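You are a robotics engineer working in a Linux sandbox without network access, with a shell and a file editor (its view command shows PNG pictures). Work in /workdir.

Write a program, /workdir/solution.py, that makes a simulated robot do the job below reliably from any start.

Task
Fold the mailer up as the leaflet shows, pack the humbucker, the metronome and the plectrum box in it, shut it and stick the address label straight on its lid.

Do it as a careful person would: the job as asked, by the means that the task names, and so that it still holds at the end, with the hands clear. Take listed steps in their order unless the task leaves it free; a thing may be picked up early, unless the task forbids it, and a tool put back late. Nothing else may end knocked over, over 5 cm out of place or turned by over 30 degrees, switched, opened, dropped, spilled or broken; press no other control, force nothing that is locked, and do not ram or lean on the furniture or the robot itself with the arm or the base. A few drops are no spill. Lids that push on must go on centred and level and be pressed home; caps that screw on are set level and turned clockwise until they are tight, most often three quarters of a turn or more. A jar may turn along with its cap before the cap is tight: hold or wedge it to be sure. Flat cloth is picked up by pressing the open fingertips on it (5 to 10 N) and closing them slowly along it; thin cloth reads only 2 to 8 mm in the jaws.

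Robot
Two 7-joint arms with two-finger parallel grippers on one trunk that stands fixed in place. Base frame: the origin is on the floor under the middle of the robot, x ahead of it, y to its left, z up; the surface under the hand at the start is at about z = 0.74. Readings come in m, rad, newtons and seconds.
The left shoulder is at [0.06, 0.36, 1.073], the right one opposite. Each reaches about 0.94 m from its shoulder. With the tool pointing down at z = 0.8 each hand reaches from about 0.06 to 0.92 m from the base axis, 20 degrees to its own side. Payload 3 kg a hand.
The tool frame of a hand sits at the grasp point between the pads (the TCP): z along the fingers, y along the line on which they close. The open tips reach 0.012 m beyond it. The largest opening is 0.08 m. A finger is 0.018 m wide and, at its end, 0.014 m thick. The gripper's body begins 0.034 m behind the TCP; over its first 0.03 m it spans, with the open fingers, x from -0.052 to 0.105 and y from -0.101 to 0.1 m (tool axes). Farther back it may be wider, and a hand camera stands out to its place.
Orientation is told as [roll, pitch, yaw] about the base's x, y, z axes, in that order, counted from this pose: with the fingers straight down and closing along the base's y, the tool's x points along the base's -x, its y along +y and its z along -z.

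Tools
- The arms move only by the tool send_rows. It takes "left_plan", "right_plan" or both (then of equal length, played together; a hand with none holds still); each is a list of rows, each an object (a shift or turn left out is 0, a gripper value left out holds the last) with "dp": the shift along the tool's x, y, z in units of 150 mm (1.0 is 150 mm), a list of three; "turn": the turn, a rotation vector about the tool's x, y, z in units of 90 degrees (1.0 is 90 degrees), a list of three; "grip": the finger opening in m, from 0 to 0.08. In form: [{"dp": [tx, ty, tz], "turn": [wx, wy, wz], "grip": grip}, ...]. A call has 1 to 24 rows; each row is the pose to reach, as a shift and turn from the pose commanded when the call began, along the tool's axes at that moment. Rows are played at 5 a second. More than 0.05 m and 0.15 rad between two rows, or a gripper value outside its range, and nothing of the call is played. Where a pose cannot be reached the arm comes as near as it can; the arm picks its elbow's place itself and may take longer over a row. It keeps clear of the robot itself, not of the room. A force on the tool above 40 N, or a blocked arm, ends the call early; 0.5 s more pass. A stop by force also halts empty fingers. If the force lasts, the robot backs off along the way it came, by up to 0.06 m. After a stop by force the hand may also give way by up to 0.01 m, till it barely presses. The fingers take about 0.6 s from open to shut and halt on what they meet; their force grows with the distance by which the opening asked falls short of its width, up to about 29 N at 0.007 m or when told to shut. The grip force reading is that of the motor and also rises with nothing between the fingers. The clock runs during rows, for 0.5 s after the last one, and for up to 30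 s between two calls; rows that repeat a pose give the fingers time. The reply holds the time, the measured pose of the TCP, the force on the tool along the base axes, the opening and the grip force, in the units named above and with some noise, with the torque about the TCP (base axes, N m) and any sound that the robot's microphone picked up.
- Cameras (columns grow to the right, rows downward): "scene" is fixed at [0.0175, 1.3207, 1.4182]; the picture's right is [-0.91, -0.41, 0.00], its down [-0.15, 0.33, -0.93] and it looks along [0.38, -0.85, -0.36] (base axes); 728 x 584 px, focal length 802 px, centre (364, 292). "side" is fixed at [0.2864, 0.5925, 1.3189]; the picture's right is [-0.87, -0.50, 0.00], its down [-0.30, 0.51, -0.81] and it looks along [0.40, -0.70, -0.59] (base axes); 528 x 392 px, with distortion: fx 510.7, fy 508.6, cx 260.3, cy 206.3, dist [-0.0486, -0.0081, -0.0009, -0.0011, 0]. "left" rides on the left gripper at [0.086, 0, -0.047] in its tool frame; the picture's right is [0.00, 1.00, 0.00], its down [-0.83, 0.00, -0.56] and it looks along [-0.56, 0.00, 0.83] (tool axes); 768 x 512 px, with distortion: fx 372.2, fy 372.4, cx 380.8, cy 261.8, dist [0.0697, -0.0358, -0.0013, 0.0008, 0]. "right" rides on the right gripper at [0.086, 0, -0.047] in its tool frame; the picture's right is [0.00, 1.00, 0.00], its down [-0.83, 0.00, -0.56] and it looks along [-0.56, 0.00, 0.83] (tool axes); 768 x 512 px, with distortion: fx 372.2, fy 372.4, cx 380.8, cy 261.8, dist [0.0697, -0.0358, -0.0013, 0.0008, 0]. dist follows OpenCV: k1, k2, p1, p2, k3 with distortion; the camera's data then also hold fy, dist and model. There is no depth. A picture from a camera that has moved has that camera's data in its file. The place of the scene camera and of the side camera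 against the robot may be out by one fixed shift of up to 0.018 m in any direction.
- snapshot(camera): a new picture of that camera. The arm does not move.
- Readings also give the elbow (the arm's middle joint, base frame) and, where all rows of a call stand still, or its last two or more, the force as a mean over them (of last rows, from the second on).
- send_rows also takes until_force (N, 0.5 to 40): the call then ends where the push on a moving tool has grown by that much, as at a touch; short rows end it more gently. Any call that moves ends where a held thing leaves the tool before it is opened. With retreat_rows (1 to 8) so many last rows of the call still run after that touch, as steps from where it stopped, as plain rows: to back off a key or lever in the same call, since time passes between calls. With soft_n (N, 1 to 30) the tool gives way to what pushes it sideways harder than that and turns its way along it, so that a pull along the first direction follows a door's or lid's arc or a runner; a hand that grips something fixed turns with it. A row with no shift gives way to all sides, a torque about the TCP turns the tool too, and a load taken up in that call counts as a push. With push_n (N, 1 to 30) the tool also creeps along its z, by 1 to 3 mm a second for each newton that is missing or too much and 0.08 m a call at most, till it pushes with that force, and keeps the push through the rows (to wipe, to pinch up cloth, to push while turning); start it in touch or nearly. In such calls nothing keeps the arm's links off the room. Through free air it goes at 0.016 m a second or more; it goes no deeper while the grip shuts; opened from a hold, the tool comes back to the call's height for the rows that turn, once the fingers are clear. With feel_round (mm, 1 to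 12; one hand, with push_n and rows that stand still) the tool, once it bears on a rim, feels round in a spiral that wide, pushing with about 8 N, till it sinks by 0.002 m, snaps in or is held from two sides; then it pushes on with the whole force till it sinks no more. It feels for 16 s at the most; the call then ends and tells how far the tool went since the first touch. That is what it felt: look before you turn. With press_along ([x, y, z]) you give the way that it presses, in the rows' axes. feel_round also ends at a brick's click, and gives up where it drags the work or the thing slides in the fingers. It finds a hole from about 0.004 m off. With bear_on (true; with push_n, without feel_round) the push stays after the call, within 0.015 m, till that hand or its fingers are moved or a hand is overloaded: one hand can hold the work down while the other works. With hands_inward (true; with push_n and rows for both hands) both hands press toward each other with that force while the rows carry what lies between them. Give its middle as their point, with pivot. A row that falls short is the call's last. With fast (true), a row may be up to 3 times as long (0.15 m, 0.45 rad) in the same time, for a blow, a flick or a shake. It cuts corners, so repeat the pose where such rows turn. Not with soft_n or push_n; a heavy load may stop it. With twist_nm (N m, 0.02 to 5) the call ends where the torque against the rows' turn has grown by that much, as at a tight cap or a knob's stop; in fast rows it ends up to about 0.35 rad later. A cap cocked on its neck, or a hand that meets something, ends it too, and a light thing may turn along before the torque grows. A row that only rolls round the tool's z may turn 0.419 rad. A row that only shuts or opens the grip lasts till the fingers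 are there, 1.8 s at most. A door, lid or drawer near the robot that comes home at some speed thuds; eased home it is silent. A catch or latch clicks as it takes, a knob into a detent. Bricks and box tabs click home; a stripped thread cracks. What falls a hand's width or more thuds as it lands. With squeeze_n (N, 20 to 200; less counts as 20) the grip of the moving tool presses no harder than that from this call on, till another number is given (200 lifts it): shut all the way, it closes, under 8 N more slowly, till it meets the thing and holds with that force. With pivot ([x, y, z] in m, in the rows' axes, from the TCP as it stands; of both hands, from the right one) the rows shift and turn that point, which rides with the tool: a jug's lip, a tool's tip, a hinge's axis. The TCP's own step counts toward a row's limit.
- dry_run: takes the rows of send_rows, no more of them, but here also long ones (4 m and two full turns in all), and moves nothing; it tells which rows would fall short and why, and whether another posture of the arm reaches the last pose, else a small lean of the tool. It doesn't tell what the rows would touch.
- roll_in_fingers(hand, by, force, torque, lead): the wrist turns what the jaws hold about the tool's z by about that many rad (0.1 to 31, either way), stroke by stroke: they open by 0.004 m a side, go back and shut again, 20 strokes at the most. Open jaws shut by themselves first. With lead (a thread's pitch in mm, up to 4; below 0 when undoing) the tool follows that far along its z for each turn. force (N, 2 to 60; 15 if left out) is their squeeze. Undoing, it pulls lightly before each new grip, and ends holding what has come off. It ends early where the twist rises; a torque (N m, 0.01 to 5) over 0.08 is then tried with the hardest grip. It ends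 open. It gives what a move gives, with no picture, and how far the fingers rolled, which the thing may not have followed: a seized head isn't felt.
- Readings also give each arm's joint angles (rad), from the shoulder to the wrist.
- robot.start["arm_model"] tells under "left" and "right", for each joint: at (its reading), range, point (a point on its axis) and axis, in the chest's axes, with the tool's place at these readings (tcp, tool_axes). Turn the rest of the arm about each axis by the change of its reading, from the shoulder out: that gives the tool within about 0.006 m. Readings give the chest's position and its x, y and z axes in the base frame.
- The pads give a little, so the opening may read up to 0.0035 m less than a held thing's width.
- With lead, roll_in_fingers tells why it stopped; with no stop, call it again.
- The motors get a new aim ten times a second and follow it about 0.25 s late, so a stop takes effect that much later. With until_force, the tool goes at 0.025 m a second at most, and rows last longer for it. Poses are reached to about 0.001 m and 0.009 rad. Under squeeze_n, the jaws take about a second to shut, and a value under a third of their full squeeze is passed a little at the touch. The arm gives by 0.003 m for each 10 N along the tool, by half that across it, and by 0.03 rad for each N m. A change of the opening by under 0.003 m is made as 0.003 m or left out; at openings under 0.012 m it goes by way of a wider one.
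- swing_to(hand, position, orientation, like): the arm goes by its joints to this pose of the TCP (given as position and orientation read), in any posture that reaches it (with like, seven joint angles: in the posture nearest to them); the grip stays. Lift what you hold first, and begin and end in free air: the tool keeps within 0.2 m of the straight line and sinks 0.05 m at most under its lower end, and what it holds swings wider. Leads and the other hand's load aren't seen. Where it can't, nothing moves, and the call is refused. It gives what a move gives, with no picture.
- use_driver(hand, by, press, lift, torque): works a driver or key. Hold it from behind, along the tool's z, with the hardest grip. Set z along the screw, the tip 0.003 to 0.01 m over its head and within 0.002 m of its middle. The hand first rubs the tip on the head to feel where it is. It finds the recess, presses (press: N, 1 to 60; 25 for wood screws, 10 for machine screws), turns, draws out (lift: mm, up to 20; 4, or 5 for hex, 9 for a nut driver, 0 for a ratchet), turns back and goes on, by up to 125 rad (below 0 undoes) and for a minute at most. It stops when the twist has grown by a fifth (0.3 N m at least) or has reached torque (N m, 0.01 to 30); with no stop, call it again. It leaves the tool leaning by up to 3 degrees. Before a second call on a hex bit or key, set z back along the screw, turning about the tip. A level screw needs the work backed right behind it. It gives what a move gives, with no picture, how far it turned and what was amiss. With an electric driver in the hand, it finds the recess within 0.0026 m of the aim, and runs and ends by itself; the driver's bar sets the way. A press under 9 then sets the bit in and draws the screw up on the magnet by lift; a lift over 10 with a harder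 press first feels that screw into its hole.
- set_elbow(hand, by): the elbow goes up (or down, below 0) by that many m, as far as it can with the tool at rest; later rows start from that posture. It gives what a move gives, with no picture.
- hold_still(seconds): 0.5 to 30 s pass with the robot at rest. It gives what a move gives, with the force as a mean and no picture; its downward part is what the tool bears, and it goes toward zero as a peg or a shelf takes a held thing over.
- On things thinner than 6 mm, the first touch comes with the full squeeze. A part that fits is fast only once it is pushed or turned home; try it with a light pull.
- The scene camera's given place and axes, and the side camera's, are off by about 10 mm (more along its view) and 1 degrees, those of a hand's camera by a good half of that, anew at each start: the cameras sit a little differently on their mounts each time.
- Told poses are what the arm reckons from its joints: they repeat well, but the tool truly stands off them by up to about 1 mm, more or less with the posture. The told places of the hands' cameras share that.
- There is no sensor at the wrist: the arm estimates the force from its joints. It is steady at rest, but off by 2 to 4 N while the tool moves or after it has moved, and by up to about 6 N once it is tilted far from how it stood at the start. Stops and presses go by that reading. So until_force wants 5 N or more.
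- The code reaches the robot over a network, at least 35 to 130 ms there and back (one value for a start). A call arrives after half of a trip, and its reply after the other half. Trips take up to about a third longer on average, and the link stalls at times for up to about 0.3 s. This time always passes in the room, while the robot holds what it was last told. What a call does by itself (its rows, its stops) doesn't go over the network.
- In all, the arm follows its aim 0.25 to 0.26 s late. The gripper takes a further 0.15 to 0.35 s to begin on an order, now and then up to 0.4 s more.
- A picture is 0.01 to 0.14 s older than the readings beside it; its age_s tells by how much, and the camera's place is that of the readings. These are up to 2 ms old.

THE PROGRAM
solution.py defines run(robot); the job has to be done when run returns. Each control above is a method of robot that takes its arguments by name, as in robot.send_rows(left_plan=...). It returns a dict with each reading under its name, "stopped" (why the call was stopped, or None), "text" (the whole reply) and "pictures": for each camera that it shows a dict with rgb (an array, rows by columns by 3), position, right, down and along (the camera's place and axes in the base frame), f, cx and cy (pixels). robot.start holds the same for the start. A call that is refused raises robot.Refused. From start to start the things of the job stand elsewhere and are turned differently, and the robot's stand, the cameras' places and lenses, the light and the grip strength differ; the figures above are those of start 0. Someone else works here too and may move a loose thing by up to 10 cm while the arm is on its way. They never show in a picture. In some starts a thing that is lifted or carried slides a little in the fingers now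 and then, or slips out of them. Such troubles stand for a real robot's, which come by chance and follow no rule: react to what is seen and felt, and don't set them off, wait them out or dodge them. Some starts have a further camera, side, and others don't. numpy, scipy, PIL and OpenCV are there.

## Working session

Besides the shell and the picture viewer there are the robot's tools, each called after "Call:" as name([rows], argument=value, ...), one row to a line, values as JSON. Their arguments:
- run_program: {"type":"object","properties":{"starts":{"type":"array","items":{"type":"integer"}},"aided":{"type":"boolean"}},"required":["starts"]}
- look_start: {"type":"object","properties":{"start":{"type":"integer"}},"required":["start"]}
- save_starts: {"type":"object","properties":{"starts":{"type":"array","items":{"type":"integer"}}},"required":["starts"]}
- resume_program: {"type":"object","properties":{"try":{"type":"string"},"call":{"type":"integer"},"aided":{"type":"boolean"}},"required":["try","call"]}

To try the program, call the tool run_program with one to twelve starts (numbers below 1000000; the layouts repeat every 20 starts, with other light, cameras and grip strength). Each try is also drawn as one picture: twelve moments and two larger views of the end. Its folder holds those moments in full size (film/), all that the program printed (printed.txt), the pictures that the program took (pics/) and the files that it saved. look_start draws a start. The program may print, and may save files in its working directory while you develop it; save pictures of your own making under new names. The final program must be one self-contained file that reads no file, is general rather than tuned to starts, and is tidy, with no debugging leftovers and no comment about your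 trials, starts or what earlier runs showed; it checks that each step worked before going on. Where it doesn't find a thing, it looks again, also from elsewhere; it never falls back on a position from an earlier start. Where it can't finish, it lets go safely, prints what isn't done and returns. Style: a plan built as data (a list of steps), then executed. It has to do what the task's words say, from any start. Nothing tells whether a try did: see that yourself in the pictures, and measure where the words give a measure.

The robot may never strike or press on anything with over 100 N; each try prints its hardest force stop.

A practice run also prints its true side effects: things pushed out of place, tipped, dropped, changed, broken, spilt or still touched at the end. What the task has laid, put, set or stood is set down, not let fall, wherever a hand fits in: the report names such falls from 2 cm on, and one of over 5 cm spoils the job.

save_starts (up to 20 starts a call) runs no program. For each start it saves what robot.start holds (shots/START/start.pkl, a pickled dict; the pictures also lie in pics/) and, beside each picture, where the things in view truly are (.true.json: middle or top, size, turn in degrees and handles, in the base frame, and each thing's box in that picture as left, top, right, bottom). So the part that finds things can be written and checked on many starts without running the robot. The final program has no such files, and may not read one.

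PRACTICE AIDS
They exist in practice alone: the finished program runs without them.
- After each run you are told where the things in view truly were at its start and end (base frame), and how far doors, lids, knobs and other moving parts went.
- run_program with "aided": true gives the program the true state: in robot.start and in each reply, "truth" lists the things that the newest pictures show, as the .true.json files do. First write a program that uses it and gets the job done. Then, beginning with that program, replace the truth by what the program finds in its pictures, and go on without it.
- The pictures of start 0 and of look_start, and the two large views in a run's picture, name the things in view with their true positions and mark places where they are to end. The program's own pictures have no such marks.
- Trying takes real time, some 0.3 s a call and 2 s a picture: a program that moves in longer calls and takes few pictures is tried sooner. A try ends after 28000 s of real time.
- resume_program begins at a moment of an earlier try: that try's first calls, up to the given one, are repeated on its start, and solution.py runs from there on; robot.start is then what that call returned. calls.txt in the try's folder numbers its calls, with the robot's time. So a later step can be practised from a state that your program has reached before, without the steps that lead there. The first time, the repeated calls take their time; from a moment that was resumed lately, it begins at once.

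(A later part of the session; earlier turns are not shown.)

```bash
cd /workdir; cut -c1-260 runs/083_start101/printed.txt | head -16; sed 's/ q\[[^]]*\]//g' runs/083_start101/trace.txt | cut -c1-200 | head -20
```

```text
resuming ('078_start101', 17) 24.600000000000023
== 17 lay the label on the lid (call 550, t 955)
   share 0.85
   share 0.83
   share 0.80
   label in hand [520.3  41.5 -91.1] meant [520.4  43.9 -91.2]
   true label {'centre': [0.522, 0.041, 0.805], 'yaw': -91.0, 'tilt': 1, 'foot_top_z': [0.795, 0.815]}
   share 0.80
   share 0.78
   label on lid [520.7  42.  -92.4] {'centre': [0.521, 0.041, 0.794], 'yaw': -92.0, 'tilt': 3, 'foot_top_z': [0.792, 0.796]}
   mailer [522.2  61.9 -92.1] err [ 0.2  1.9 -0.1] l91/91 tf90/88 rlw90/96 llw90/94 bw92/91 fw92/89 lfe90/nan lbe90/nan low90/90 lwt90/94 liw90/86 rfe90/89 rbe90/nan row90/90 rwt90/80 riw90/99 | 
   humb [524.2 103.1  -0.4] true None metr [543.6  34.2  -0.4] true None plec [499.7  34.   -0.4] true None addr [ 645.  -327.4 -108.8] true [521.  41. -92.]
== 18 press the label on straight (call 576, t 998)
   label on lid [520.7  42.  -92.4] {'centre': [0.521, 0.041, 0.794], 'yaw': -92.0, 'tilt': 3, 'foot_top_z': [0.792, 0.796]}
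   label on lid [521.6  42.1 -92.1] {'centre': [0.522, 0.042, 0.794], 'yaw': -92.0, 'tilt': 3, 'foot_top_z': [0.792, 0.796]}
   mailer [522.2  61.9 -92.1] err [-0.8  0.9 -0.1] l91/92 tf90/88 rlw90/96 llw90/94 bw92/91 fw92/89 lfe90/89 lbe90/nan low90/90 lwt90/94 liw90/86 rfe90/89 rbe90/nan row90/90 rwt90/80 riw90/99 | 
551 snapshot stick_label/lay_label/glance/view t=954.7 L p[524.3 260.8 981.2] F[0.3 0.2 1.6] w79.8 R p[ 658.4 -239.5  930.3] F[-1.2  0.5 -0.6] w0.2 
552 send_rows stick_label/lay_label/travel t=957.6 L p[ 530.6  441.5 1032.1] F[-0.6 -1.3  1.8] w79.8 R p[ 658.4 -239.6  930.2] F[-0.3  0.  -1.7] w0.2 
553 send_rows stick_label/lay_label t=960.6 L p[ 531.3  440.8 1031.6] F[-1.1 -0.6  2.4] w79.8 R p[523.   74.4 933.9] F[-0.4  0.8 -0.7] w0.2 
554 send_rows stick_label/lay_label t=966.1 L p[ 531.4  441.  1031.5] F[-1.   1.5  1.5] w79.8 R p[506.8  74.6 824.2] F[0.2 0.3 0. ] w0.2 
555 send_rows stick_label/lay_label t=967.9 L p[ 531.1  440.9 1031.6] F[-1.2  1.3  2.2] w79.8 R p[516.6  74.4 814.8] F[-1.7  1.   1.1] w0.2 
556 hold_still stick_label/lay_label/label_in_hand/label_in_hand/wait t=969.0 L p[ 531.2  441.  1031.6] F[-1.3  1.5  2.1] w79.8 R p[516.5  74.4 814.8] F[-1.4  1.2  0.6] w0.2 
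557 snapshot stick_label/lay_label/label_in_hand/label_in_hand/view t=969.0 L p[ 531.2  441.  1031.6] F[-1.3  1.5  2.1] w79.8 R p[516.5  74.4 814.8] F[-1.4  1.2  0.6] w0.2 
558 send_rows stick_label/lay_label/tack t=970.8 L p[ 531.2  441.  1031.6] F[-1.2  1.4  2. ] w79.8 R p[516.   74.5 812.6] F[-1.1  0.4  0.9] w0.2 stopped in row 5 (right hand): the force on the tool ch
559 send_rows stick_label/lay_label t=973.8 L p[ 531.1  441.  1031.7] F[0.8 0.2 0.6] w79.8 R p[526.4  74.9 817. ] F[-0.1  0.   4.2] w20.4 
560 send_rows stick_label/lay_label/tack t=975.2 L p[ 531.2  441.  1031.6] F[ 1.2 -0.1  0.7] w79.8 R p[526.6  74.8 816. ] F[-2.2  0.5  1.9] w20.2 stopped in row 4 (right hand): the force on the tool c
561 send_rows stick_label/lay_label t=978.0 L p[ 531.2  441.  1031.6] F[ 0.8 -0.1  0.9] w79.8 R p[508.8  75.4 821.1] F[2.7 1.2 3.4] w59.6 
562 send_rows stick_label/lay_label t=979.6 L p[ 531.2  441.  1031.6] F[1.3 0.  1.2] w79.8 R p[507.   74.6 838.5] F[-0.4  1.  -1.4] w59.6 
563 send_rows stick_label/lay_label t=981.0 L p[ 531.3  441.  1031.5] F[ 1.4 -0.2  1.6] w79.8 R p[507.2  75.2 948.5] F[-0.7  0.7 -1.7] w59.6 
564 swing_to stick_label/lay_label/travel/swing t=984.3 L p[ 531.2  440.9 1031.6] F[ 0.8 -0.7  1.8] w79.8 R p[ 519.1 -138.7  982. ] F[ 0.   0.5 -1.3] w59.6 
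565 hold_still stick_label/lay_label/travel/swing/wait t=985.4 L p[ 531.2  441.  1031.6] F[ 0.9 -0.7  1.5] w79.8 R p[ 519.  -138.5  982. ] F[ 0.   0.8 -1. ] w59.6 
566 send_rows stick_label/lay_label/travel/swing t=986.7 L p[ 531.2  441.  1031.6] F[ 0.9 -0.7  1.8] w79.8 R p[ 519.1 -139.7  981.9] F[-0.1  1.5 -0.4] w79.6 
567 send_rows look/views_from/travel t=988.4 L p[523.3 260.3 981.7] F[-1.1  0.2  1.7] w79.8 R p[ 518.3 -139.8  981.9] F[0.6 0.5 0. ] w79.6 
568 send_rows look/views_from/travel t=989.2 L p[522.9 261.  982.1] F[-1.5  0.1  1.2] w79.8 R p[ 522.  -139.5  982.2] F[-1.3  0.2 -0.6] w79.6 
569 hold_still look/views_from/wait t=990.4 L p[522.9 261.1 982.1] F[-1.5  0.2  1.3] w79.8 R p[ 521.9 -139.4  982. ] F[-1.3  0.3 -0.7] w79.6 
570 snapshot look/views_from/view t=990.4 L p[522.9 261.1 982.1] F[-1.5  0.2  1.3] w79.8 R p[ 521.9 -139.4  982. ] F[-1.3  0.3 -0.7] w79.6 
```

```bash
cd /workdir && ./build.sh src/x_dev.py && mkdir -p dev/src_084 && cp src/*.py dev/src_084/
```

```text
(no output)
```

Call:
run_program(starts=[201,203,205,210,216,200,206,208])

```text
start 201: the program ran to its end; ended at 1048 s after 617 calls; force stops 0; side effects: none; picture: runs/084_start201/film.png
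truly, at the start (base frame, m): mailer middle [0.521, -0.017, 0.741], turned -91.0 degrees; humbucker middle [0.586, 0.334, 0.75], turned 125.0 degrees; mailer inside top [0.525, -0.018, 0.743], turned -91.0 degrees; metronome middle [0.635, 0.218, 0.749], turned 26.0 degrees; plectrum box middle [0.737, 0.343, 0.749], turned 141.0 degrees; address label middle [0.647, -0.33, 0.816], turned -109.0 degrees; mailer right back ear middle [0.595, -0.137, 0.741], turned to 0.0 degrees (shut 90.0, open 0.0); mailer right outer wall middle [0.518, -0.142, 0.741], turned to -0.0 degrees (shut 90.0, open 0.0); mailer right wall top middle [0.517, -0.172, 0.741], turned to 0.0 degrees (shut 90.0, open 0.0); mailer right inner wall middle [0.516, -0.201, 0.741], turned to 0.0 degrees (shut 90.0, open 0.0); mailer right lid wing middle [0.673, -0.127, 0.741], turned to 0.0 degrees (shut 90.0, open 0.0); power lead middle [0.575, 0.472, 0.742]; mailer left inner wall middle [0.526, 0.166, 0.741], turned to 0.0 degrees (shut 90.0, open 0.0); mailer right front ear middle [0.441, -0.133, 0.741], turned to -0.0 degrees (shut 90.0, open 0.0); mailer back wall middle [0.599, -0.019, 0.741], turned to -0.0 degrees (shut 90.0, open 0.0); mailer left wall top middle [0.525, 0.137, 0.741], turned to 0.0 degrees (shut 90.0, open 0.0)
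truly, at the end (base frame, m): mailer middle [0.524, 0.063, 0.741], turned -92.0 degrees; humbucker middle [0.528, 0.103, 0.753], turned 178.0 degrees; mailer inside top [0.528, 0.063, 0.743], turned -92.0 degrees; metronome middle [0.547, 0.033, 0.752], turned 87.0 degrees; plectrum box middle [0.507, 0.035, 0.76], turned 87.0 degrees; address label middle [0.523, 0.048, 0.794], turned -91.0 degrees; mailer left wall top middle [0.528, 0.158, 0.794], turned to 94.8 degrees (shut 90.0, open 0.0); mailer right wall top middle [0.52, -0.032, 0.795], turned to 80.2 degrees (shut 90.0, open 0.0); mailer left outer wall middle [0.529, 0.161, 0.768], turned to 89.5 degrees (shut 90.0, open 0.0); mailer right outer wall middle [0.52, -0.035, 0.768], turned to 89.6 degrees (shut 90.0, open 0.0); mailer left lid wing middle [0.529, 0.148, 0.773], turned to 94.4 degrees (shut 90.0, open 0.0); mailer right lid wing middle [0.521, -0.023, 0.773], turned to 93.2 degrees (shut 90.0, open 0.0); mailer right inner wall middle [0.52, -0.028, 0.77], turned to 98.9 degrees (shut 90.0, open 0.0); mailer left inner wall middle [0.528, 0.154, 0.768], turned to 84.4 degrees (shut 90.0, open 0.0); mailer left front ear middle [0.499, 0.159, 0.767], turned to 89.4 degrees (shut 90.0, open 0.0); mailer right front ear middle [0.491, -0.031, 0.767], turned to 89.4 degrees (shut 90.0, open 0.0)
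truly, parts that move: mailer right back ear turns from 90 (shut) to 0 (open) degrees: 0 at the start, -1 to 146.5 on the way, 89.5 at the end; mailer right outer wall turns from 90 (shut) to 0 (open) degrees: -0 at the start, -0 to 90.5 on the way, 89.6 at the end; mailer right wall top turns from 90 (shut) to 0 (open) degrees: 0 at the start, 0 to 99.3 on the way, 80.2 at the end; mailer right inner wall turns from 90 (shut) to 0 (open) degrees: 0 at the start, 0 to 107.2 on the way, 98.9 at the end; mailer right lid wing turns from 90 (shut) to 0 (open) degrees: 0 at the start, 0 to 163.1 on the way, 93.2 at the end; mailer left inner wall turns from 90 (shut) to 0 (open) degrees: 0 at the start, -0.3 to 110.6 on the way, 84.4 at the end; mailer right front ear turns from 90 (shut) to 0 (open) degrees: -0 at the start, -0 to 153.9 on the way, 89.4 at the end; mailer back wall turns from 90 (shut) to 0 (open) degrees: -0 at the start, -0.5 to 91.3 on the way, 91.2 at the end

start 203: the program ran to its end; ended at 1022 s after 631 calls; force stops 0; side effects: none; picture: runs/084_start203/film.png
truly, at the start (base frame, m): mailer middle [0.458, -0.035, 0.741], turned -88.0 degrees; humbucker middle [0.415, 0.229, 0.75], turned -148.0 degrees; mailer inside top [0.462, -0.035, 0.743], turned -88.0 degrees; metronome middle [0.59, 0.279, 0.749], turned -172.0 degrees; plectrum box middle [0.541, 0.181, 0.749], turned 37.0 degrees; address label middle [0.454, -0.343, 0.816], turned -96.0 degrees; mailer left inner wall middle [0.451, 0.148, 0.741], turned to 0.0 degrees (shut 90.0, open 0.0); mailer left wall top middle [0.452, 0.119, 0.741], turned to -0.0 degrees (shut 90.0, open 0.0); label feeder middle [0.506, -0.349, 0.777], turned -96.0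 degrees; mailer left outer wall middle [0.453, 0.089, 0.741], turned to -0.0 degrees (shut 90.0, open 0.0); power plug middle [0.537, 0.451, 0.745], turned 90.0 degrees; power lead middle [0.425, 0.472, 0.742]; mailer left back ear middle [0.53, 0.084, 0.741], turned to 0.0 degrees (shut 90.0, open 0.0); mailer right lid wing middle [0.617, -0.136, 0.741], turned to 0.0 degrees (shut 90.0, open 0.0); mailer left front ear middle [0.377, 0.079, 0.741], turned to -0.0 degrees (shut 90.0, open 0.0); mailer right back ear middle [0.538, -0.15, 0.741], turned to 0.0 degrees (shut 90.0, open 0.0)
truly, at the end (base frame, m): mailer middle [0.509, 0.062, 0.741], turned -93.0 degrees; humbucker middle [0.512, 0.101, 0.753], turned 177.0 degrees; mailer inside top [0.513, 0.062, 0.743], turned -93.0 degrees; metronome middle [0.53, 0.032, 0.752], turned -93.0 degrees; plectrum box middle [0.485, 0.033, 0.752], turned 87.0 degrees; address label middle [0.506, 0.045, 0.794], turned -92.0 degrees; mailer right wall top middle [0.504, -0.033, 0.795], turned to 81.7 degrees (shut 90.0, open 0.0); mailer left wall top middle [0.514, 0.157, 0.794], turned to 94.7 degrees (shut 90.0, open 0.0); mailer right outer wall middle [0.504, -0.037, 0.768], turned to 89.5 degrees (shut 90.0, open 0.0); mailer left outer wall middle [0.515, 0.16, 0.768], turned to 89.5 degrees (shut 90.0, open 0.0); mailer right lid wing middle [0.505, -0.024, 0.773], turned to 94.6 degrees (shut 90.0, open 0.0); mailer right inner wall middle [0.504, -0.029, 0.77], turned to 97.4 degrees (shut 90.0, open 0.0); mailer left lid wing middle [0.515, 0.147, 0.773], turned to 94.7 degrees (shut 90.0, open 0.0); mailer left front ear middle [0.485, 0.158, 0.767], turned to 89.4 degrees (shut 90.0, open 0.0); mailer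 left inner wall middle [0.514, 0.153, 0.768], turned to 84.5 degrees (shut 90.0, open 0.0); mailer right front ear middle [0.475, -0.032, 0.767], turned to 89.4 degrees (shut 90.0, open 0.0)
truly, parts that move: mailer left inner wall turns from 90 (shut) to 0 (open) degrees: 0 at the start, -0.3 to 109.3 on the way, 84.5 at the end; mailer left wall top turns from 90 (shut) to 0 (open) degrees: -0 at the start, -0.4 to 95.9 on the way, 94.7 at the end; mailer left outer wall turns from 90 (shut) to 0 (open) degrees: -0 at the start, -0.1 to 90.5 on the way, 89.5 at the end; mailer left back ear turns from 90 (shut) to 0 (open) degrees: 0 at the start, -5.2 to 139.4 on the way, 89.4 at the end; mailer right lid wing turns from 90 (shut) to 0 (open) degrees: 0 at the start, 0 to 160.9 on the way, 94.6 at the end; mailer left front ear turns from 90 (shut) to 0 (open) degrees: -0 at the start, -1.4 to 150.3 on the way, 89.4 at the end; mailer right back ear turns from 90 (shut) to 0 (open) degrees: 0 at the start, -0.9 to 145 on the way, 89.5 at the end; mailer right inner wall turns from 90 (shut) to 0 (open) degrees: 0 at the start, 0 to 107 on the way, 97.4 at the end

start 205: the program ran to its end; ended at 1193 s after 743 calls; force stops 1, the hardest at 40 N; side effects: none; picture: runs/084_start205/film.png
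truly, at the start (base frame, m): mailer middle [0.435, -0.168, 0.741], turned -80.0 degrees; humbucker middle [0.404, 0.271, 0.75], turned 83.0 degrees; mailer inside top [0.439, -0.167, 0.743], turned -80.0 degrees; metronome middle [0.59, 0.141, 0.749], turned 119.0 degrees; plectrum box middle [0.439, 0.181, 0.749], turned -26.0 degrees; address label middle [0.362, -0.435, 0.816], turned -105.0 degrees; mailer right lid wing middle [0.606, -0.245, 0.741], turned to 0.0 degrees (shut 90.0, open 0.0); mailer right back ear middle [0.531, -0.27, 0.741], turned to 0.0 degrees (shut 90.0, open 0.0); mailer left lid wing middle [0.569, -0.037, 0.741], turned to 0.0 degrees (shut 90.0, open 0.0); mailer right wall top middle [0.462, -0.321, 0.741], turned to -0.0 degrees (shut 90.0, open 0.0); mailer right inner wall middle [0.467, -0.349, 0.741], turned to 0.0 degrees (shut 90.0, open 0.0); mailer right outer wall middle [0.457, -0.291, 0.741], turned to -0.0 degrees (shut 90.0, open 0.0); mailer lid middle [0.587, -0.141, 0.741], turned to -0.0 degrees (shut 90.0, open 0.0); mailer left back ear middle [0.49, -0.039, 0.741], turned to 0.0 degrees (shut 90.0, open 0.0); mailer back wall middle [0.512, -0.154, 0.741], turned to -0.0 degrees (shut 90.0, open 0.0); mailer tuck flap middle [0.659, -0.128, 0.741], turned to -0.0 degrees (shut 90.0, open 0.0)
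truly, at the end (base frame, m): mailer middle [0.654, 0.122, 0.741], turned -77.0 degrees; humbucker middle [0.65, 0.158, 0.753], turned -166.0 degrees; mailer inside top [0.658, 0.123, 0.743], turned -77.0 degrees; metronome middle [0.676, 0.1, 0.752], turned 102.0 degrees; plectrum box middle [0.689, 0.093, 0.77], turned 105.0 degrees; address label middle [0.362, -0.435, 0.816], turned -105.0 degrees; mailer tuck flap middle [0.608, 0.112, 0.868], turned to 0.8 degrees (shut 90.0, open 0.0); mailer left lid wing middle [0.643, 0.228, 0.828], turned to -10.7 degrees (shut 90.0, open 0.0); mailer left wall top middle [0.633, 0.215, 0.794], turned to 94.9 degrees (shut 90.0, open 0.0); mailer left front ear middle [0.605, 0.209, 0.766], turned to 89.4 degrees (shut 90.0, open 0.0); mailer lid middle [0.665, 0.125, 0.825], turned to 52.8 degrees (shut 90.0, open 0.0); mailer left outer wall middle [0.632, 0.218, 0.768], turned to 89.5 degrees (shut 90.0, open 0.0); mailer left inner wall middle [0.634, 0.211, 0.768], turned to 84.3 degrees (shut 90.0, open 0.0); power plug middle [0.487, 0.351, 0.745], turned 90.0 degrees; mailer front wall middle [0.605, 0.111, 0.768], turned to 90.6 degrees (shut 90.0, open 0.0); mailer left back ear middle [0.661, 0.222, 0.766], turned to 89.4 degrees (shut 90.0, open 0.0)
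truly, parts that move: mailer right lid wing turns from 90 (shut) to 0 (open) degrees: 0 at the start, -24.8 to 0.6 on the way, -10.6 at the end; mailer right back ear turns from 90 (shut) to 0 (open) degrees: 0 at the start, -0.9 to 147.4 on the way, 89.4 at the end; mailer left lid wing turns from 90 (shut) to 0 (open) degrees: 0 at the start, -10.7 to 1.3 on the way, -10.7 at the end; mailer right wall top turns from 90 (shut) to 0 (open) degrees: -0 at the start, -0 to 99.4 on the way, 95 at the end; mailer right inner wall turns from 90 (shut) to 0 (open) degrees: 0 at the start, 0 to 111.7 on the way, 84.2 at the end; mailer right outer wall turns from 90 (shut) to 0 (open) degrees: -0 at the start, -0 to 90.5 on the way, 89.5 at the end; mailer lid turns from 90 (shut) to 0 (open) degrees: -0 at the start, -0.1 to 89.1 on the way, 52.8 at the end; mailer left back ear turns from 90 (shut) to 0 (open) degrees: 0 at the start, -5.2 to 137.5 on the way, 89.4 at the end

start 210: the program ran to its end; ended at 1170 s after 702 calls; force stops 1, the hardest at 40 N; side effects: none; picture: runs/084_start210/film.png
truly, at the start (base frame, m): mailer middle [0.551, -0.023, 0.741], turned -122.0 degrees; humbucker middle [0.472, 0.196, 0.75], turned 29.0 degrees; mailer inside top [0.555, -0.025, 0.743], turned -122.0 degrees; metronome middle [0.501, 0.335, 0.749], turned 74.0 degrees; plectrum box middle [0.65, 0.274, 0.749], turned -156.0 degrees; address label middle [0.629, -0.36, 0.816], turned -70.0 degrees; mailer right lid wing middle [0.628, -0.195, 0.741], turned to 0.0 degrees (shut 90.0, open 0.0); mailer right back ear middle [0.555, -0.163, 0.741], turned to 0.0 degrees (shut 90.0, open 0.0); mailer lid middle [0.683, -0.104, 0.741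], turned to -0.0 degrees (shut 90.0, open 0.0); label feeder middle [0.679, -0.342, 0.777], turned -70.0 degrees; mailer back wall middle [0.618, -0.064, 0.741], turned to -0.0 degrees (shut 90.0, open 0.0); mailer tuck flap middle [0.745, -0.142, 0.741], turned to -0.0 degrees (shut 90.0, open 0.0); power plug middle [0.587, 0.451, 0.745], turned 90.0 degrees; power lead middle [0.475, 0.472, 0.742]; mailer right outer wall middle [0.486, -0.13, 0.741], turned to -0.0 degrees (shut 90.0, open 0.0); mailer right wall top middle [0.47, -0.155, 0.741], turned to -0.0 degrees (shut 90.0, open 0.0)
truly, at the end (base frame, m): mailer middle [0.519, 0.061, 0.741], turned -91.0 degrees; humbucker middle [0.524, 0.109, 0.753], turned -2.0 degrees; mailer inside top [0.523, 0.061, 0.743], turned -91.0 degrees; metronome middle [0.54, 0.035, 0.752], turned 89.0 degrees; plectrum box middle [0.498, 0.034, 0.752], turned -91.0 degrees; address label middle [0.511, 0.048, 0.794], turned -95.0 degrees; mailer right wall top middle [0.517, -0.034, 0.795], turned to 86.6 degrees (shut 90.0, open 0.0); mailer left wall top middle [0.521, 0.156, 0.794], turned to 94.6 degrees (shut 90.0, open 0.0); mailer right outer wall middle [0.517, -0.037, 0.768], turned to 89.5 degrees (shut 90.0, open 0.0); mailer left outer wall middle [0.521, 0.16, 0.768], turned to 89.5 degrees (shut 90.0, open 0.0); mailer right lid wing middle [0.518, -0.024, 0.773], turned to 94.7 degrees (shut 90.0, open 0.0); mailer left lid wing middle [0.521, 0.147, 0.773], turned to 93.7 degrees (shut 90.0, open 0.0); mailer right inner wall middle [0.517, -0.03, 0.769], turned to 92.6 degrees (shut 90.0, open 0.0); mailer left inner wall middle [0.52, 0.153, 0.768], turned to 84.6 degrees (shut 90.0, open 0.0);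 mailer left front ear middle [0.491, 0.157, 0.767], turned to 89.4 degrees (shut 90.0, open 0.0); mailer right front ear middle [0.488, -0.033, 0.767], turned to 89.4 degrees (shut 90.0, open 0.0)
truly, parts that move: mailer right lid wing turns from 90 (shut) to 0 (open) degrees: 0 at the start, 0 to 160.2 on the way, 94.7 at the end; mailer right back ear turns from 90 (shut) to 0 (open) degrees: 0 at the start, -1 to 145.3 on the way, 89.4 at the end; mailer lid turns from 90 (shut) to 0 (open) degrees: -0 at the start, -0.3 to 91.5 on the way, 91.5 at the end; mailer back wall turns from 90 (shut) to 0 (open) degrees: -0 at the start, -1.1 to 91.3 on the way, 91.2 at the end; mailer tuck flap turns from 90 (shut) to 0 (open) degrees: -0 at the start, -1 to 126.4 on the way, 88 at the end; mailer right outer wall turns from 90 (shut) to 0 (open) degrees: -0 at the start, -0 to 90.5 on the way, 89.5 at the end; mailer right wall top turns from 90 (shut) to 0 (open) degrees: -0 at the start, -0 to 99.2 on the way, 86.6 at the end; mailer right inner wall turns from 90 (shut) to 0 (open) degrees: 0 at the start, 0 to 105.8 on the way, 92.6 at the end

start 216: the program ran to its end; ended at 1210 s after 718 calls; force stops 1, the hardest at 40 N; side effects: none; picture: runs/084_start216/film.png
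truly, at the start (base frame, m): mailer middle [0.567, -0.014, 0.741], turned 96.0 degrees; humbucker middle [0.402, 0.231, 0.75], turned -131.0 degrees; mailer inside top [0.563, -0.014, 0.743], turned 96.0 degrees; metronome middle [0.55, 0.338, 0.749], turned 68.0 degrees; plectrum box middle [0.652, 0.234, 0.749], turned -86.0 degrees; address label middle [0.423, -0.272, 0.816], turned -91.0 degrees; power plug middle [0.537, 0.401, 0.745], turned 90.0 degrees; power plug middle [0.537, 0.443, 0.745], turned 90.0 degrees; label feeder middle [0.476, -0.273, 0.777], turned -91.0 degrees; patch plug middle [0.544, 0.487, 0.746], turned 90.0 degrees; mailer right inner wall middle [0.549, 0.169, 0.741], turned to 0.0 degrees (shut 90.0, open 0.0); mailer left inner wall middle [0.585, -0.197, 0.741], turned to 0.0 degrees (shut 90.0, open 0.0); mailer left wall top middle [0.582, -0.168, 0.741], turned to -0.0 degrees (shut 90.0, open 0.0); mailer left outer wall middle [0.579, -0.138, 0.741], turned to -0.0 degrees (shut 90.0, open 0.0); mailer right wall top middle [0.552, 0.14, 0.741], turned to -0.0 degrees (shut 90.0, open 0.0); patch plug middle [0.544, 0.529, 0.746], turned 90.0 degrees
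truly, at the end (base frame, m): mailer middle [0.515, 0.062, 0.741], turned -92.0 degrees; humbucker middle [0.52, 0.104, 0.753], turned 177.0 degrees; mailer inside top [0.519, 0.061, 0.743], turned -92.0 degrees; metronome middle [0.535, 0.032, 0.752], turned 88.0 degrees; plectrum box middle [0.492, 0.033, 0.752], turned -92.0 degrees; address label middle [0.513, 0.045, 0.794], turned -90.0 degrees; mailer left wall top middle [0.519, 0.157, 0.794], turned to 94.7 degrees (shut 90.0, open 0.0); mailer right wall top middle [0.511, -0.034, 0.795], turned to 82.3 degrees (shut 90.0, open 0.0); mailer left outer wall middle [0.519, 0.16, 0.768], turned to 89.5 degrees (shut 90.0, open 0.0); mailer right outer wall middle [0.511, -0.037, 0.768], turned to 89.5 degrees (shut 90.0, open 0.0); mailer left lid wing middle [0.52, 0.147, 0.773], turned to 94.1 degrees (shut 90.0, open 0.0); mailer right lid wing middle [0.512, -0.024, 0.773], turned to 93.4 degrees (shut 90.0, open 0.0); mailer right inner wall middle [0.511, -0.03, 0.77], turned to 96.9 degrees (shut 90.0, open 0.0); mailer left front ear middle [0.49, 0.158, 0.767], turned to 89.4 degrees (shut 90.0, open 0.0); mailer left inner wall middle [0.519, 0.153, 0.768], turned to 84.5 degrees (shut 90.0, open 0.0); mailer right front ear middle [0.482, -0.032, 0.767], turned to 89.4 degrees (shut 90.0, open 0.0)
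truly, parts that move: mailer right inner wall turns from 90 (shut) to 0 (open) degrees: 0 at the start, 0 to 98.3 on the way, 96.9 at the end; mailer left inner wall turns from 90 (shut) to 0 (open) degrees: 0 at the start, -0.2 to 109.2 on the way, 84.5 at the end; mailer left wall top turns from 90 (shut) to 0 (open) degrees: -0 at the start, -0.4 to 95.6 on the way, 94.7 at the end; mailer left outer wall turns from 90 (shut) to 0 (open) degrees: -0 at the start, -0.1 to 90.6 on the way, 89.5 at the end; mailer right wall top turns from 90 (shut) to 0 (open) degrees: -0 at the start, -0 to 99.3 on the way, 82.3 at the end; mailer right back ear turns from 90 (shut) to 0 (open) degrees: 0 at the start, -0.9 to 146.3 on the way, 89.5 at the end; mailer left front ear turns from 90 (shut) to 0 (open) degrees: -0 at the start, -1.8 to 153.1 on the way, 89.4 at the end; mailer right lid wing turns from 90 (shut) to 0 (open) degrees: 0 at the start, 0 to 158.9 on the way, 93.4 at the end

start 200: the program ran to its end; ended at 686 s after 433 calls; force stops 0; side effects: none; picture: runs/084_start200/film.png
truly, at the start (base frame, m): mailer middle [0.604, -0.069, 0.741], turned -31.0 degrees; humbucker middle [0.671, 0.274, 0.75], turned 178.0 degrees; mailer inside top [0.606, -0.065, 0.743], turned -31.0 degrees; metronome middle [0.529, 0.202, 0.749], turned 23.0 degrees; plectrum box middle [0.819, 0.191, 0.749], turned 36.0 degrees; address label middle [0.628, -0.329, 0.816], turned -107.0 degrees; mailer left lid wing middle [0.592, 0.119, 0.741], turned to 0.0 degrees (shut 90.0, open 0.0); mailer tuck flap middle [0.72, 0.127, 0.741], turned to -0.0 degrees (shut 90.0, open 0.0); power plug middle [0.687, 0.451, 0.745], turned 90.0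 degrees; mailer lid middle [0.683, 0.064, 0.741], turned to -0.0 degrees (shut 90.0, open 0.0); power lead middle [0.575, 0.472, 0.742]; mailer left back ear middle [0.542, 0.057, 0.741], turned to 0.0 degrees (shut 90.0, open 0.0); power plug middle [0.687, 0.493, 0.745], turned 90.0 degrees; mailer back wall middle [0.644, -0.002, 0.741], turned to -0.0 degrees (shut 90.0, open 0.0); mailer front wall middle [0.564, -0.136, 0.741], turned to 0.0 degrees (shut 90.0, open 0.0); mailer left front ear middle [0.464, -0.075, 0.741], turned to -0.0 degrees (shut 90.0, open 0.0)
truly, at the end (base frame, m): mailer middle [0.52, 0.009, 0.741], turned -90.0 degrees; humbucker middle [0.71, 0.299, 0.75], turned 83.0 degrees; mailer inside top [0.524, 0.009, 0.743], turned -90.0 degrees; metronome middle [0.58, 0.349, 0.749], turned -7.0 degrees; plectrum box middle [0.739, 0.218, 0.749], turned -8.0 degrees; address label middle [0.628, -0.329, 0.816], turned -107.0 degrees; mailer left lid wing middle [0.584, 0.115, 0.844], turned to -1.4 degrees (shut 90.0, open 0.0); mailer right lid wing middle [0.583, -0.097, 0.844], turned to 0.0 degrees (shut 90.0, open 0.0); mailer left inner wall middle [0.52, 0.116, 0.798], turned to 71.4 degrees (shut 90.0, open 0.0); mailer left wall top middle [0.52, 0.14, 0.787], turned to 39.2 degrees (shut 90.0, open 0.0); mailer tuck flap middle [0.588, 0.009, 0.916], turned to -0.5 degrees (shut 90.0, open 0.0); mailer left front ear middle [0.486, 0.106, 0.77], turned to 85.1 degrees (shut 90.0, open 0.0); mailer left outer wall middle [0.52, 0.124, 0.762], turned to 51.7 degrees (shut 90.0, open 0.0); mailer right front ear middle [0.464, -0.108, 0.766], turned to 0.0 degrees (shut 90.0, open 0.0); mailer right inner wall middle [0.52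, -0.175, 0.744], turned to 1.2 degrees (shut 90.0, open 0.0); mailer left back ear middle [0.554, 0.108, 0.77], turned to 81.1 degrees (shut 90.0, open 0.0)
truly, parts that move: mailer left lid wing turns from 90 (shut) to 0 (open) degrees: 0 at the start, -2.2 to 0 on the way, -1.4 at the end; mailer tuck flap turns from 90 (shut) to 0 (open) degrees: -0 at the start, -1 to 1.4 on the way, -0.5 at the end; mailer lid turns from 90 (shut) to 0 (open) degrees: -0 at the start, -0.7 to 21.7 on the way, 5.9 at the end; mailer left back ear turns from 90 (shut) to 0 (open) degrees: 0 at the start, -5.2 to 138.8 on the way, 81.1 at the end; mailer back wall turns from 90 (shut) to 0 (open) degrees: -0 at the start, -1.4 to 90.7 on the way, 80.5 at the end; mailer front wall turns from 90 (shut) to 0 (open) degrees: 0 at the start, -3.9 to 134.4 on the way, 79.6 at the end; mailer left front ear turns from 90 (shut) to 0 (open) degrees: -0 at the start, -0.4 to 152.2 on the way, 85.1 at the end; mailer left inner wall turns from 90 (shut) to 0 (open) degrees: -0 at the start, -0.3 to 121.6 on the way, 71.4 at the end

start 206: the program ran to its end; ended at 1252 s after 760 calls; force stops 1, the hardest at 40 N; side effects: none; picture: runs/084_start206/film.png
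truly, at the start (base frame, m): mailer middle [0.57, 0.076, 0.741], turned 58.0 degrees; humbucker middle [0.42, 0.393, 0.75], turned -110.0 degrees; mailer inside top [0.567, 0.078, 0.743], turned 58.0 degrees; metronome middle [0.507, 0.339, 0.749], turned -128.0 degrees; plectrum box middle [0.61, 0.375, 0.749], turned 12.0 degrees; address label middle [0.483, -0.409, 0.816], turned -61.0 degrees; power plug middle [0.587, 0.451, 0.745], turned 90.0 degrees; power plug middle [0.587, 0.493, 0.745], turned 90.0 degrees; power lead middle [0.475, 0.472, 0.742]; patch plug middle [0.594, 0.537, 0.746], turned 90.0 degrees; mailer right lid wing middle [0.495, 0.248, 0.741], turned to 0.0 degrees (shut 90.0, open 0.0); mailer right back ear middle [0.568, 0.216, 0.741], turned to 0.0 degrees (shut 90.0, open 0.0); mailer left back ear middle [0.443, 0.017, 0.741], turned to 0.0 degrees (shut 90.0, open 0.0); mailer left inner wall middle [0.473, -0.08, 0.741], turned to 0.0 degrees (shut 90.0, open 0.0); mailer right inner wall middle [0.668, 0.232, 0.741], turned to 0.0 degrees (shut 90.0, open 0.0); mailer left wall top middle [0.488, -0.055, 0.741], turned to -0.0 degrees (shut 90.0, open 0.0)
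truly, at the end (base frame, m): mailer middle [0.517, 0.06, 0.741], turned -91.0 degrees; humbucker middle [0.519, 0.102, 0.753], turned 0.0 degrees; mailer inside top [0.521, 0.06, 0.743], turned -91.0 degrees; metronome middle [0.537, 0.031, 0.752], turned -92.0 degrees; plectrum box middle [0.495, 0.031, 0.752], turned 89.0 degrees; address label middle [0.519, 0.044, 0.794], turned -105.0 degrees; mailer left wall top middle [0.519, 0.155, 0.794], turned to 94.6 degrees (shut 90.0, open 0.0); mailer left lid wing middle [0.519, 0.145, 0.773], turned to 95.4 degrees (shut 90.0, open 0.0); mailer left front ear middle [0.489, 0.156, 0.767], turned to 89.4 degrees (shut 90.0, open 0.0); mailer left outer wall middle [0.519, 0.158, 0.768], turned to 89.5 degrees (shut 90.0, open 0.0); mailer left inner wall middle [0.519, 0.151, 0.768], turned to 84.6 degrees (shut 90.0, open 0.0); mailer left back ear middle [0.548, 0.155, 0.766], turned to 89.4 degrees (shut 90.0, open 0.0); label feeder middle [0.529, -0.384, 0.777], turned -62.0 degrees; mailer lid middle [0.518, 0.06, 0.792], turned to 91.5 degrees (shut 90.0, open 0.0); mailer right wall top middle [0.515, -0.035, 0.795], turned to 89.0 degrees (shut 90.0, open 0.0); mailer front wall middle [0.465, 0.061, 0.768], turned to 89.3 degrees (shut 90.0, open 0.0)
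truly, parts that move: mailer right lid wing turns from 90 (shut) to 0 (open) degrees: 0 at the start, 0 to 159.3 on the way, 93.4 at the end; mailer right back ear turns from 90 (shut) to 0 (open) degrees: 0 at the start, -1 to 145.3 on the way, 89.4 at the end; mailer left back ear turns from 90 (shut) to 0 (open) degrees: 0 at the start, -4.7 to 140.8 on the way, 89.4 at the end; mailer left inner wall turns from 90 (shut) to 0 (open) degrees: 0 at the start, -0.3 to 110.7 on the way, 84.6 at the end; mailer right inner wall turns from 90 (shut) to 0 (open) degrees: 0 at the start, 0 to 108.7 on the way, 90.3 at the end; mailer left wall top turns from 90 (shut) to 0 (open) degrees: -0 at the start, -0.4 to 95.6 on the way, 94.6 at the end; mailer lid turns from 90 (shut) to 0 (open) degrees: -0 at the start, -0 to 91.5 on the way, 91.5 at the end; mailer tuck flap turns from 90 (shut) to 0 (open) degrees: -0 at the start, -0.3 to 116.4 on the way, 88 at the end

start 208: the program ran to its end; ended at 1208 s after 742 calls; force stops 2, the hardest at 40 N; side effects: none; picture: runs/084_start208/film.png
truly, at the start (base frame, m): mailer middle [0.582, -0.034, 0.741], turned -98.0 degrees; humbucker middle [0.574, 0.282, 0.75], turned -160.0 degrees; mailer inside top [0.586, -0.035, 0.743], turned -98.0 degrees; metronome middle [0.74, 0.198, 0.749], turned 95.0 degrees; plectrum box middle [0.475, 0.196, 0.749], turned -135.0 degrees; address label middle [0.494, -0.453, 0.816], turned -56.0 degrees; mailer right inner wall middle [0.555, -0.216, 0.741], turned to 0.0 degrees (shut 90.0, open 0.0); mailer right wall top middle [0.559, -0.188, 0.741], turned to -0.0 degrees (shut 90.0, open 0.0); label feeder middle [0.538, -0.424, 0.777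], turned -56.0 degrees; mailer right outer wall middle [0.564, -0.158, 0.741], turned to -0.0 degrees (shut 90.0, open 0.0); mailer right front ear middle [0.489, -0.139, 0.741], turned to -0.0 degrees (shut 90.0, open 0.0); mailer right back ear middle [0.641, -0.161, 0.741], turned to 0.0 degrees (shut 90.0, open 0.0); mailer right lid wing middle [0.72, -0.162, 0.741], turned to 0.0 degrees (shut 90.0, open 0.0); power plug middle [0.637, 0.401, 0.745], turned 90.0 degrees; mailer left inner wall middle [0.608, 0.148, 0.741], turned to 0.0 degrees (shut 90.0, open 0.0); mailer front wall middle [0.505, -0.023, 0.741], turned to 0.0 degrees (shut 90.0, open 0.0)
truly, at the end (base frame, m): mailer middle [0.511, 0.058, 0.741], turned -90.0 degrees; humbucker middle [0.512, 0.1, 0.753], turned -180.0 degrees; mailer inside top [0.515, 0.058, 0.743], turned -90.0 degrees; metronome middle [0.533, 0.03, 0.752], turned 91.0 degrees; plectrum box middle [0.49, 0.03, 0.752], turned -90.0 degrees; address label middle [0.51, 0.042, 0.794], turned -89.0 degrees; mailer right wall top middle [0.512, -0.038, 0.795], turned to 87.5 degrees (shut 90.0, open 0.0); mailer left wall top middle [0.51, 0.153, 0.794], turned to 94.5 degrees (shut 90.0, open 0.0); mailer right outer wall middle [0.512, -0.041, 0.768], turned to 89.5 degrees (shut 90.0, open 0.0); mailer left outer wall middle [0.51, 0.156, 0.768], turned to 89.5 degrees (shut 90.0, open 0.0); mailer right lid wing middle [0.512, -0.028, 0.773], turned to 94.8 degrees (shut 90.0, open 0.0); mailer right inner wall middle [0.512, -0.034, 0.769], turned to 91.7 degrees (shut 90.0, open 0.0); mailer left lid wing middle [0.511, 0.143, 0.773], turned to 95.3 degrees (shut 90.0, open 0.0); mailer left inner wall middle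 [0.51, 0.149, 0.768], turned to 84.8 degrees (shut 90.0, open 0.0); mailer right front ear middle [0.482, -0.038, 0.767], turned to 89.4 degrees (shut 90.0, open 0.0); mailer right back ear middle [0.54, -0.037, 0.766], turned to 89.4 degrees (shut 90.0, open 0.0)
truly, parts that move: mailer right inner wall turns from 90 (shut) to 0 (open) degrees: 0 at the start, 0 to 108.4 on the way, 91.7 at the end; mailer right wall top turns from 90 (shut) to 0 (open) degrees: -0 at the start, -0 to 99.4 on the way, 87.5 at the end; mailer right outer wall turns from 90 (shut) to 0 (open) degrees: -0 at the start, -0 to 90.5 on the way, 89.5 at the end; mailer right front ear turns from 90 (shut) to 0 (open) degrees: -0 at the start, -0.1 to 151.7 on the way, 89.4 at the end; mailer right back ear turns from 90 (shut) to 0 (open) degrees: 0 at the start, -1 to 147.2 on the way, 89.4 at the end; mailer right lid wing turns from 90 (shut) to 0 (open) degrees: 0 at the start, 0 to 160.6 on the way, 94.8 at the end; mailer left inner wall turns from 90 (shut) to 0 (open) degrees: 0 at the start, 0 to 110.9 on the way, 84.8 at the end; mailer front wall turns from 90 (shut) to 0 (open) degrees: 0 at the start, -2.9 to 135 on the way, 89.3 at the end
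```

```bash
cd /workdir; for r in runs/084_*; do echo "#### $r"; grep -v "^==\|^   mailer\|^   humb\|share\|true label\|^ *$\|   edge" $r/printed.txt | cut -c1-210; done
```

```text
#### runs/084_start200
   [241] fold_end/lock_end/square_up: stopped in row 4 (left hand): the held thing left the tool; the commanded pose is now the measured one
   [251] fold_end/lock_end/square_up: stopped in row 3 (left hand): the held thing left the tool; the commanded pose is now the measured one
   [315] fold_end/lock_end/square_up/leave_front_wall/swing: stopped in row 1 (left hand): the held thing left the tool; the commanded pose is now the measured one
   [376] fold_end/lock_end/square_up: stopped in row 5 (left hand): the held thing left the tool; the commanded pose is now the measured one
Not done: fold and lock the left end, fold and lock the right end, pack the humbucker, pack the metronome, pack the plectrum box, fold the lid's left wing, fold the lid's right wing, crease the tuck flap, fold 
#### runs/084_start201
   [221] fold_end/lock_end:  heard: click
   [274] fold_end/lock_end: stopped in row 3 (right hand): the held thing left the tool; the commanded pose is now the measured one
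   [281] fold_end/lock_end:  heard: click
   [523] shut_lid: stopped in row 1 (right hand): the held thing left the tool; the commanded pose is now the measured one
   [526] shut_lid: stopped in row 1 (right hand): the held thing left the tool; the commanded pose is now the measured one
   label in hand [519.6  44.9 -89.2] meant [518.2  45.1 -90.7]
   label on lid [522.2  47.7 -90.6] {}
   label on lid [522.2  47.7 -90.6] {}
   label on lid [522.2  47.9 -90.5] {}
The mailer is packed, shut and labelled.
#### runs/084_start203
   [237] fold_end/lock_end:  heard: click
   [290] fold_end/lock_end: stopped in row 4 (right hand): the held thing left the tool; the commanded pose is now the measured one
   [291] fold_end/lock_end:  heard: click
   [538] shut_lid: stopped in row 1 (right hand): the held thing left the tool; the commanded pose is now the measured one
   label in hand [503.4  44.9 -90.6] meant [505.5  45.  -90.7]
   label on lid [504.2  44.2 -92.3] {}
   label on lid [504.3  44.2 -92.3] {}
   label on lid [504.5  44.3 -92.3] {}
The mailer is packed, shut and labelled.
#### runs/084_start205
   [282] fold_end/lock_end/square_up: stopped in row 3 (left hand): the held thing left the tool; the commanded pose is now the measured one
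   [349] fold_end/lock_end/square_up: stopped in row 5 (left hand): the held thing left the tool; the commanded pose is now the measured one
   [359] fold_end/lock_end/square_up: stopped in row 3 (left hand): the held thing left the tool; the commanded pose is now the measured one
   [417] fold_end/lock_end/square_up: stopped in row 5 (left hand): the held thing left the tool; the commanded pose is now the measured one
   [427] fold_end/lock_end/square_up: stopped in row 3 (left hand): the held thing left the tool; the commanded pose is now the measured one
   [438] fold_end/lock_end:  heard: click
   [491] fold_end/lock_end: stopped in row 5 (right hand): the held thing left the tool; the commanded pose is now the measured one
   [493] fold_end/lock_end:  heard: click
Trouble while trying to fold the lid's left wing: the front wall is not in the fingers
Trouble while trying to fold the lid's left wing: the front wall is not in the fingers
   [703] fold_wing/take_front_wall: stopped in row 6 (right hand): the force on the tool passed its limit at 40 N (the readings are from after the stop); the commanded pose is now the measured one
Trouble while trying to fold the lid's left wing: stopped in row 6 (right hand): the force on the tool passed its limit at 40 N (the readings are from after the stop); the commanded pose is now the measured one
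Not done: fold the lid's left wing, fold the lid's right wing, crease the tuck flap, fold the tuck flap, shut the lid, lay the label on the lid, press the label on straight
#### runs/084_start206
   [234] fold_end/lock_end:  heard: click
   [294] fold_end/lock_end:  heard: click
   [539] shut_lid: stopped in row 2 (right hand): the held thing left the tool; the commanded pose is now the measured one
   [569] stick_label/peel_label: stopped in row 15 (right hand): the force on the tool passed its limit at 40 N (the readings are from after the stop); the commanded pose is now the measured one
Trouble while trying to lay the label on the lid: stopped in row 15 (right hand): the force on the tool passed its limit at 40 N (the readings are from after the stop); the commanded pose is now the measured on
   label on lid None {}
   label in hand [510.6  36.3 -86.5] meant [510.   41.2 -90.2]
   label in hand [510.6  42.  -90.8] meant [509.7  46.1 -93.9]
   label on lid [ 516.5   44.3 -105.6] {}
   label on lid [ 516.5   44.3 -105.6] {}
   label on lid [ 516.8   44.6 -105.5] {}
   label on lid [ 516.9   44.5 -105.5] {}
   label on lid [ 517.1   44.8 -105.4] {}
   label on lid [ 517.3   44.8 -105.4] {}
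   label on lid [ 517.7   45.1 -105.4] {}
Not done: press the label on straight
#### runs/084_start208
   [246] fold_end/lock_end:  heard: click
   [297] fold_end/lock_end/roll_side_wall: stopped in row 1 (right hand): the held thing left the tool; the commanded pose is now the measured one
   [300] fold_end/lock_end: stopped in row 5 (right hand): the held thing left the tool; the commanded pose is now the measured one
   [308] fold_end/lock_end:  heard: click
   [404] pack/fetch/carry: stopped in row 8 (left hand): the held thing left the tool; the commanded pose is now the measured one
   [415] pack/fetch/carry: stopped in row 5 (left hand): the held thing left the tool; the commanded pose is now the measured one
   [576] shut_lid: stopped in row 1 (right hand): the held thing left the tool; the commanded pose is now the measured one
   [579] shut_lid: stopped in row 1 (right hand): the held thing left the tool; the commanded pose is now the measured one
   [606] stick_label/peel_label: stopped in row 14 (right hand): the force on the tool passed its limit at 40 N (the readings are from after the stop); the commanded pose is now the measured one
Trouble while trying to lay the label on the lid: stopped in row 14 (right hand): the force on the tool passed its limit at 40 N (the readings are from after the stop); the commanded pose is now the measured on
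   label on lid None {}
   [642] stick_label/peel_label: stopped in row 15 (right hand): the force on the tool passed its limit at 40 N (the readings are from after the stop); the commanded pose is now the measured one
Trouble while trying to lay the label on the lid: stopped in row 15 (right hand): the force on the tool passed its limit at 40 N (the readings are from after the stop); the commanded pose is now the measured on
   label on lid None {}
   label in hand [507.7  42.6 -90. ] meant [509.3  43.  -90.1]
   label on lid [508.4  41.9 -89.5] {}
   label on lid [508.3  41.9 -89.5] {}
   label on lid [509.   42.4 -89.4] {}
The mailer is packed, shut and labelled.
#### runs/084_start210
   [66] make_room/carry: stopped in row 5 (left hand): the held thing left the tool; the commanded pose is now the measured one
   [117] lay_out_blank/move: stopped in row 15 (right hand): the force on the tool passed its limit at 40 N (the readings are from after the stop); the commanded pose is now the measured one
Trouble while trying to lay out the blank: stopped in row 15 (right hand): the force on the tool passed its limit at 40 N (the readings are from after the stop); the commanded pose is now the measured one
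   [274] fold_end/lock_end:  heard: click
   [326] fold_end/lock_end: stopped in row 10 (right hand): the held thing left the tool; the commanded pose is now the measured one
   [328] fold_end/lock_end:  heard: click
   [357] pack/fetch/carry: stopped in row 8 (left hand): the held thing left the tool; the commanded pose is now the measured one
   [367] pack/fetch/carry: stopped in row 2 (left hand): the held thing left the tool; the commanded pose is now the measured one
   [602] shut_lid: stopped in row 2 (right hand): the held thing left the tool; the commanded pose is now the measured one
   [604] shut_lid: stopped in row 1 (right hand): the held thing left the tool; the commanded pose is now the measured one
   [607] shut_lid: stopped in row 1 (right hand): the held thing left the tool; the commanded pose is now the measured one
   label in hand [514.2  40.5 -85.7] meant [513.4  43.9 -90. ]
   label in hand [513.2  43.6 -90.3] meant [512.8  47.4 -94.3]
   label on lid [508.3  47.8 -95.1] {}
   label on lid [508.3  47.8 -95.1] {}
   label on lid [508.9  48.2 -95.1] {}
The mailer is packed, shut and labelled.
#### runs/084_start216
   [115] lay_out_blank/move: stopped in row 14 (right hand): the force on the tool passed its limit at 40 N (the readings are from after the stop); the commanded pose is now the measured one
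Trouble while trying to lay out the blank: stopped in row 14 (right hand): the force on the tool passed its limit at 40 N (the readings are from after the stop); the commanded pose is now the measured one
   [326] fold_end/lock_end:  heard: click
   [379] fold_end/lock_end: stopped in row 7 (right hand): the held thing left the tool; the commanded pose is now the measured one heard: click
   [623] shut_lid: stopped in row 2 (right hand): the held thing left the tool; the commanded pose is now the measured one
   [625] shut_lid: stopped in row 1 (right hand): the held thing left the tool; the commanded pose is now the measured one
   label in hand [506.8  45.8 -89.8] meant [508.4  45.4 -90.4]
   label on lid [511.1  45.2 -90.5] {}
   label on lid [511.   45.2 -90.5] {}
   label on lid [511.3  45.2 -90.3] {}
The mailer is packed, shut and labelled.
```

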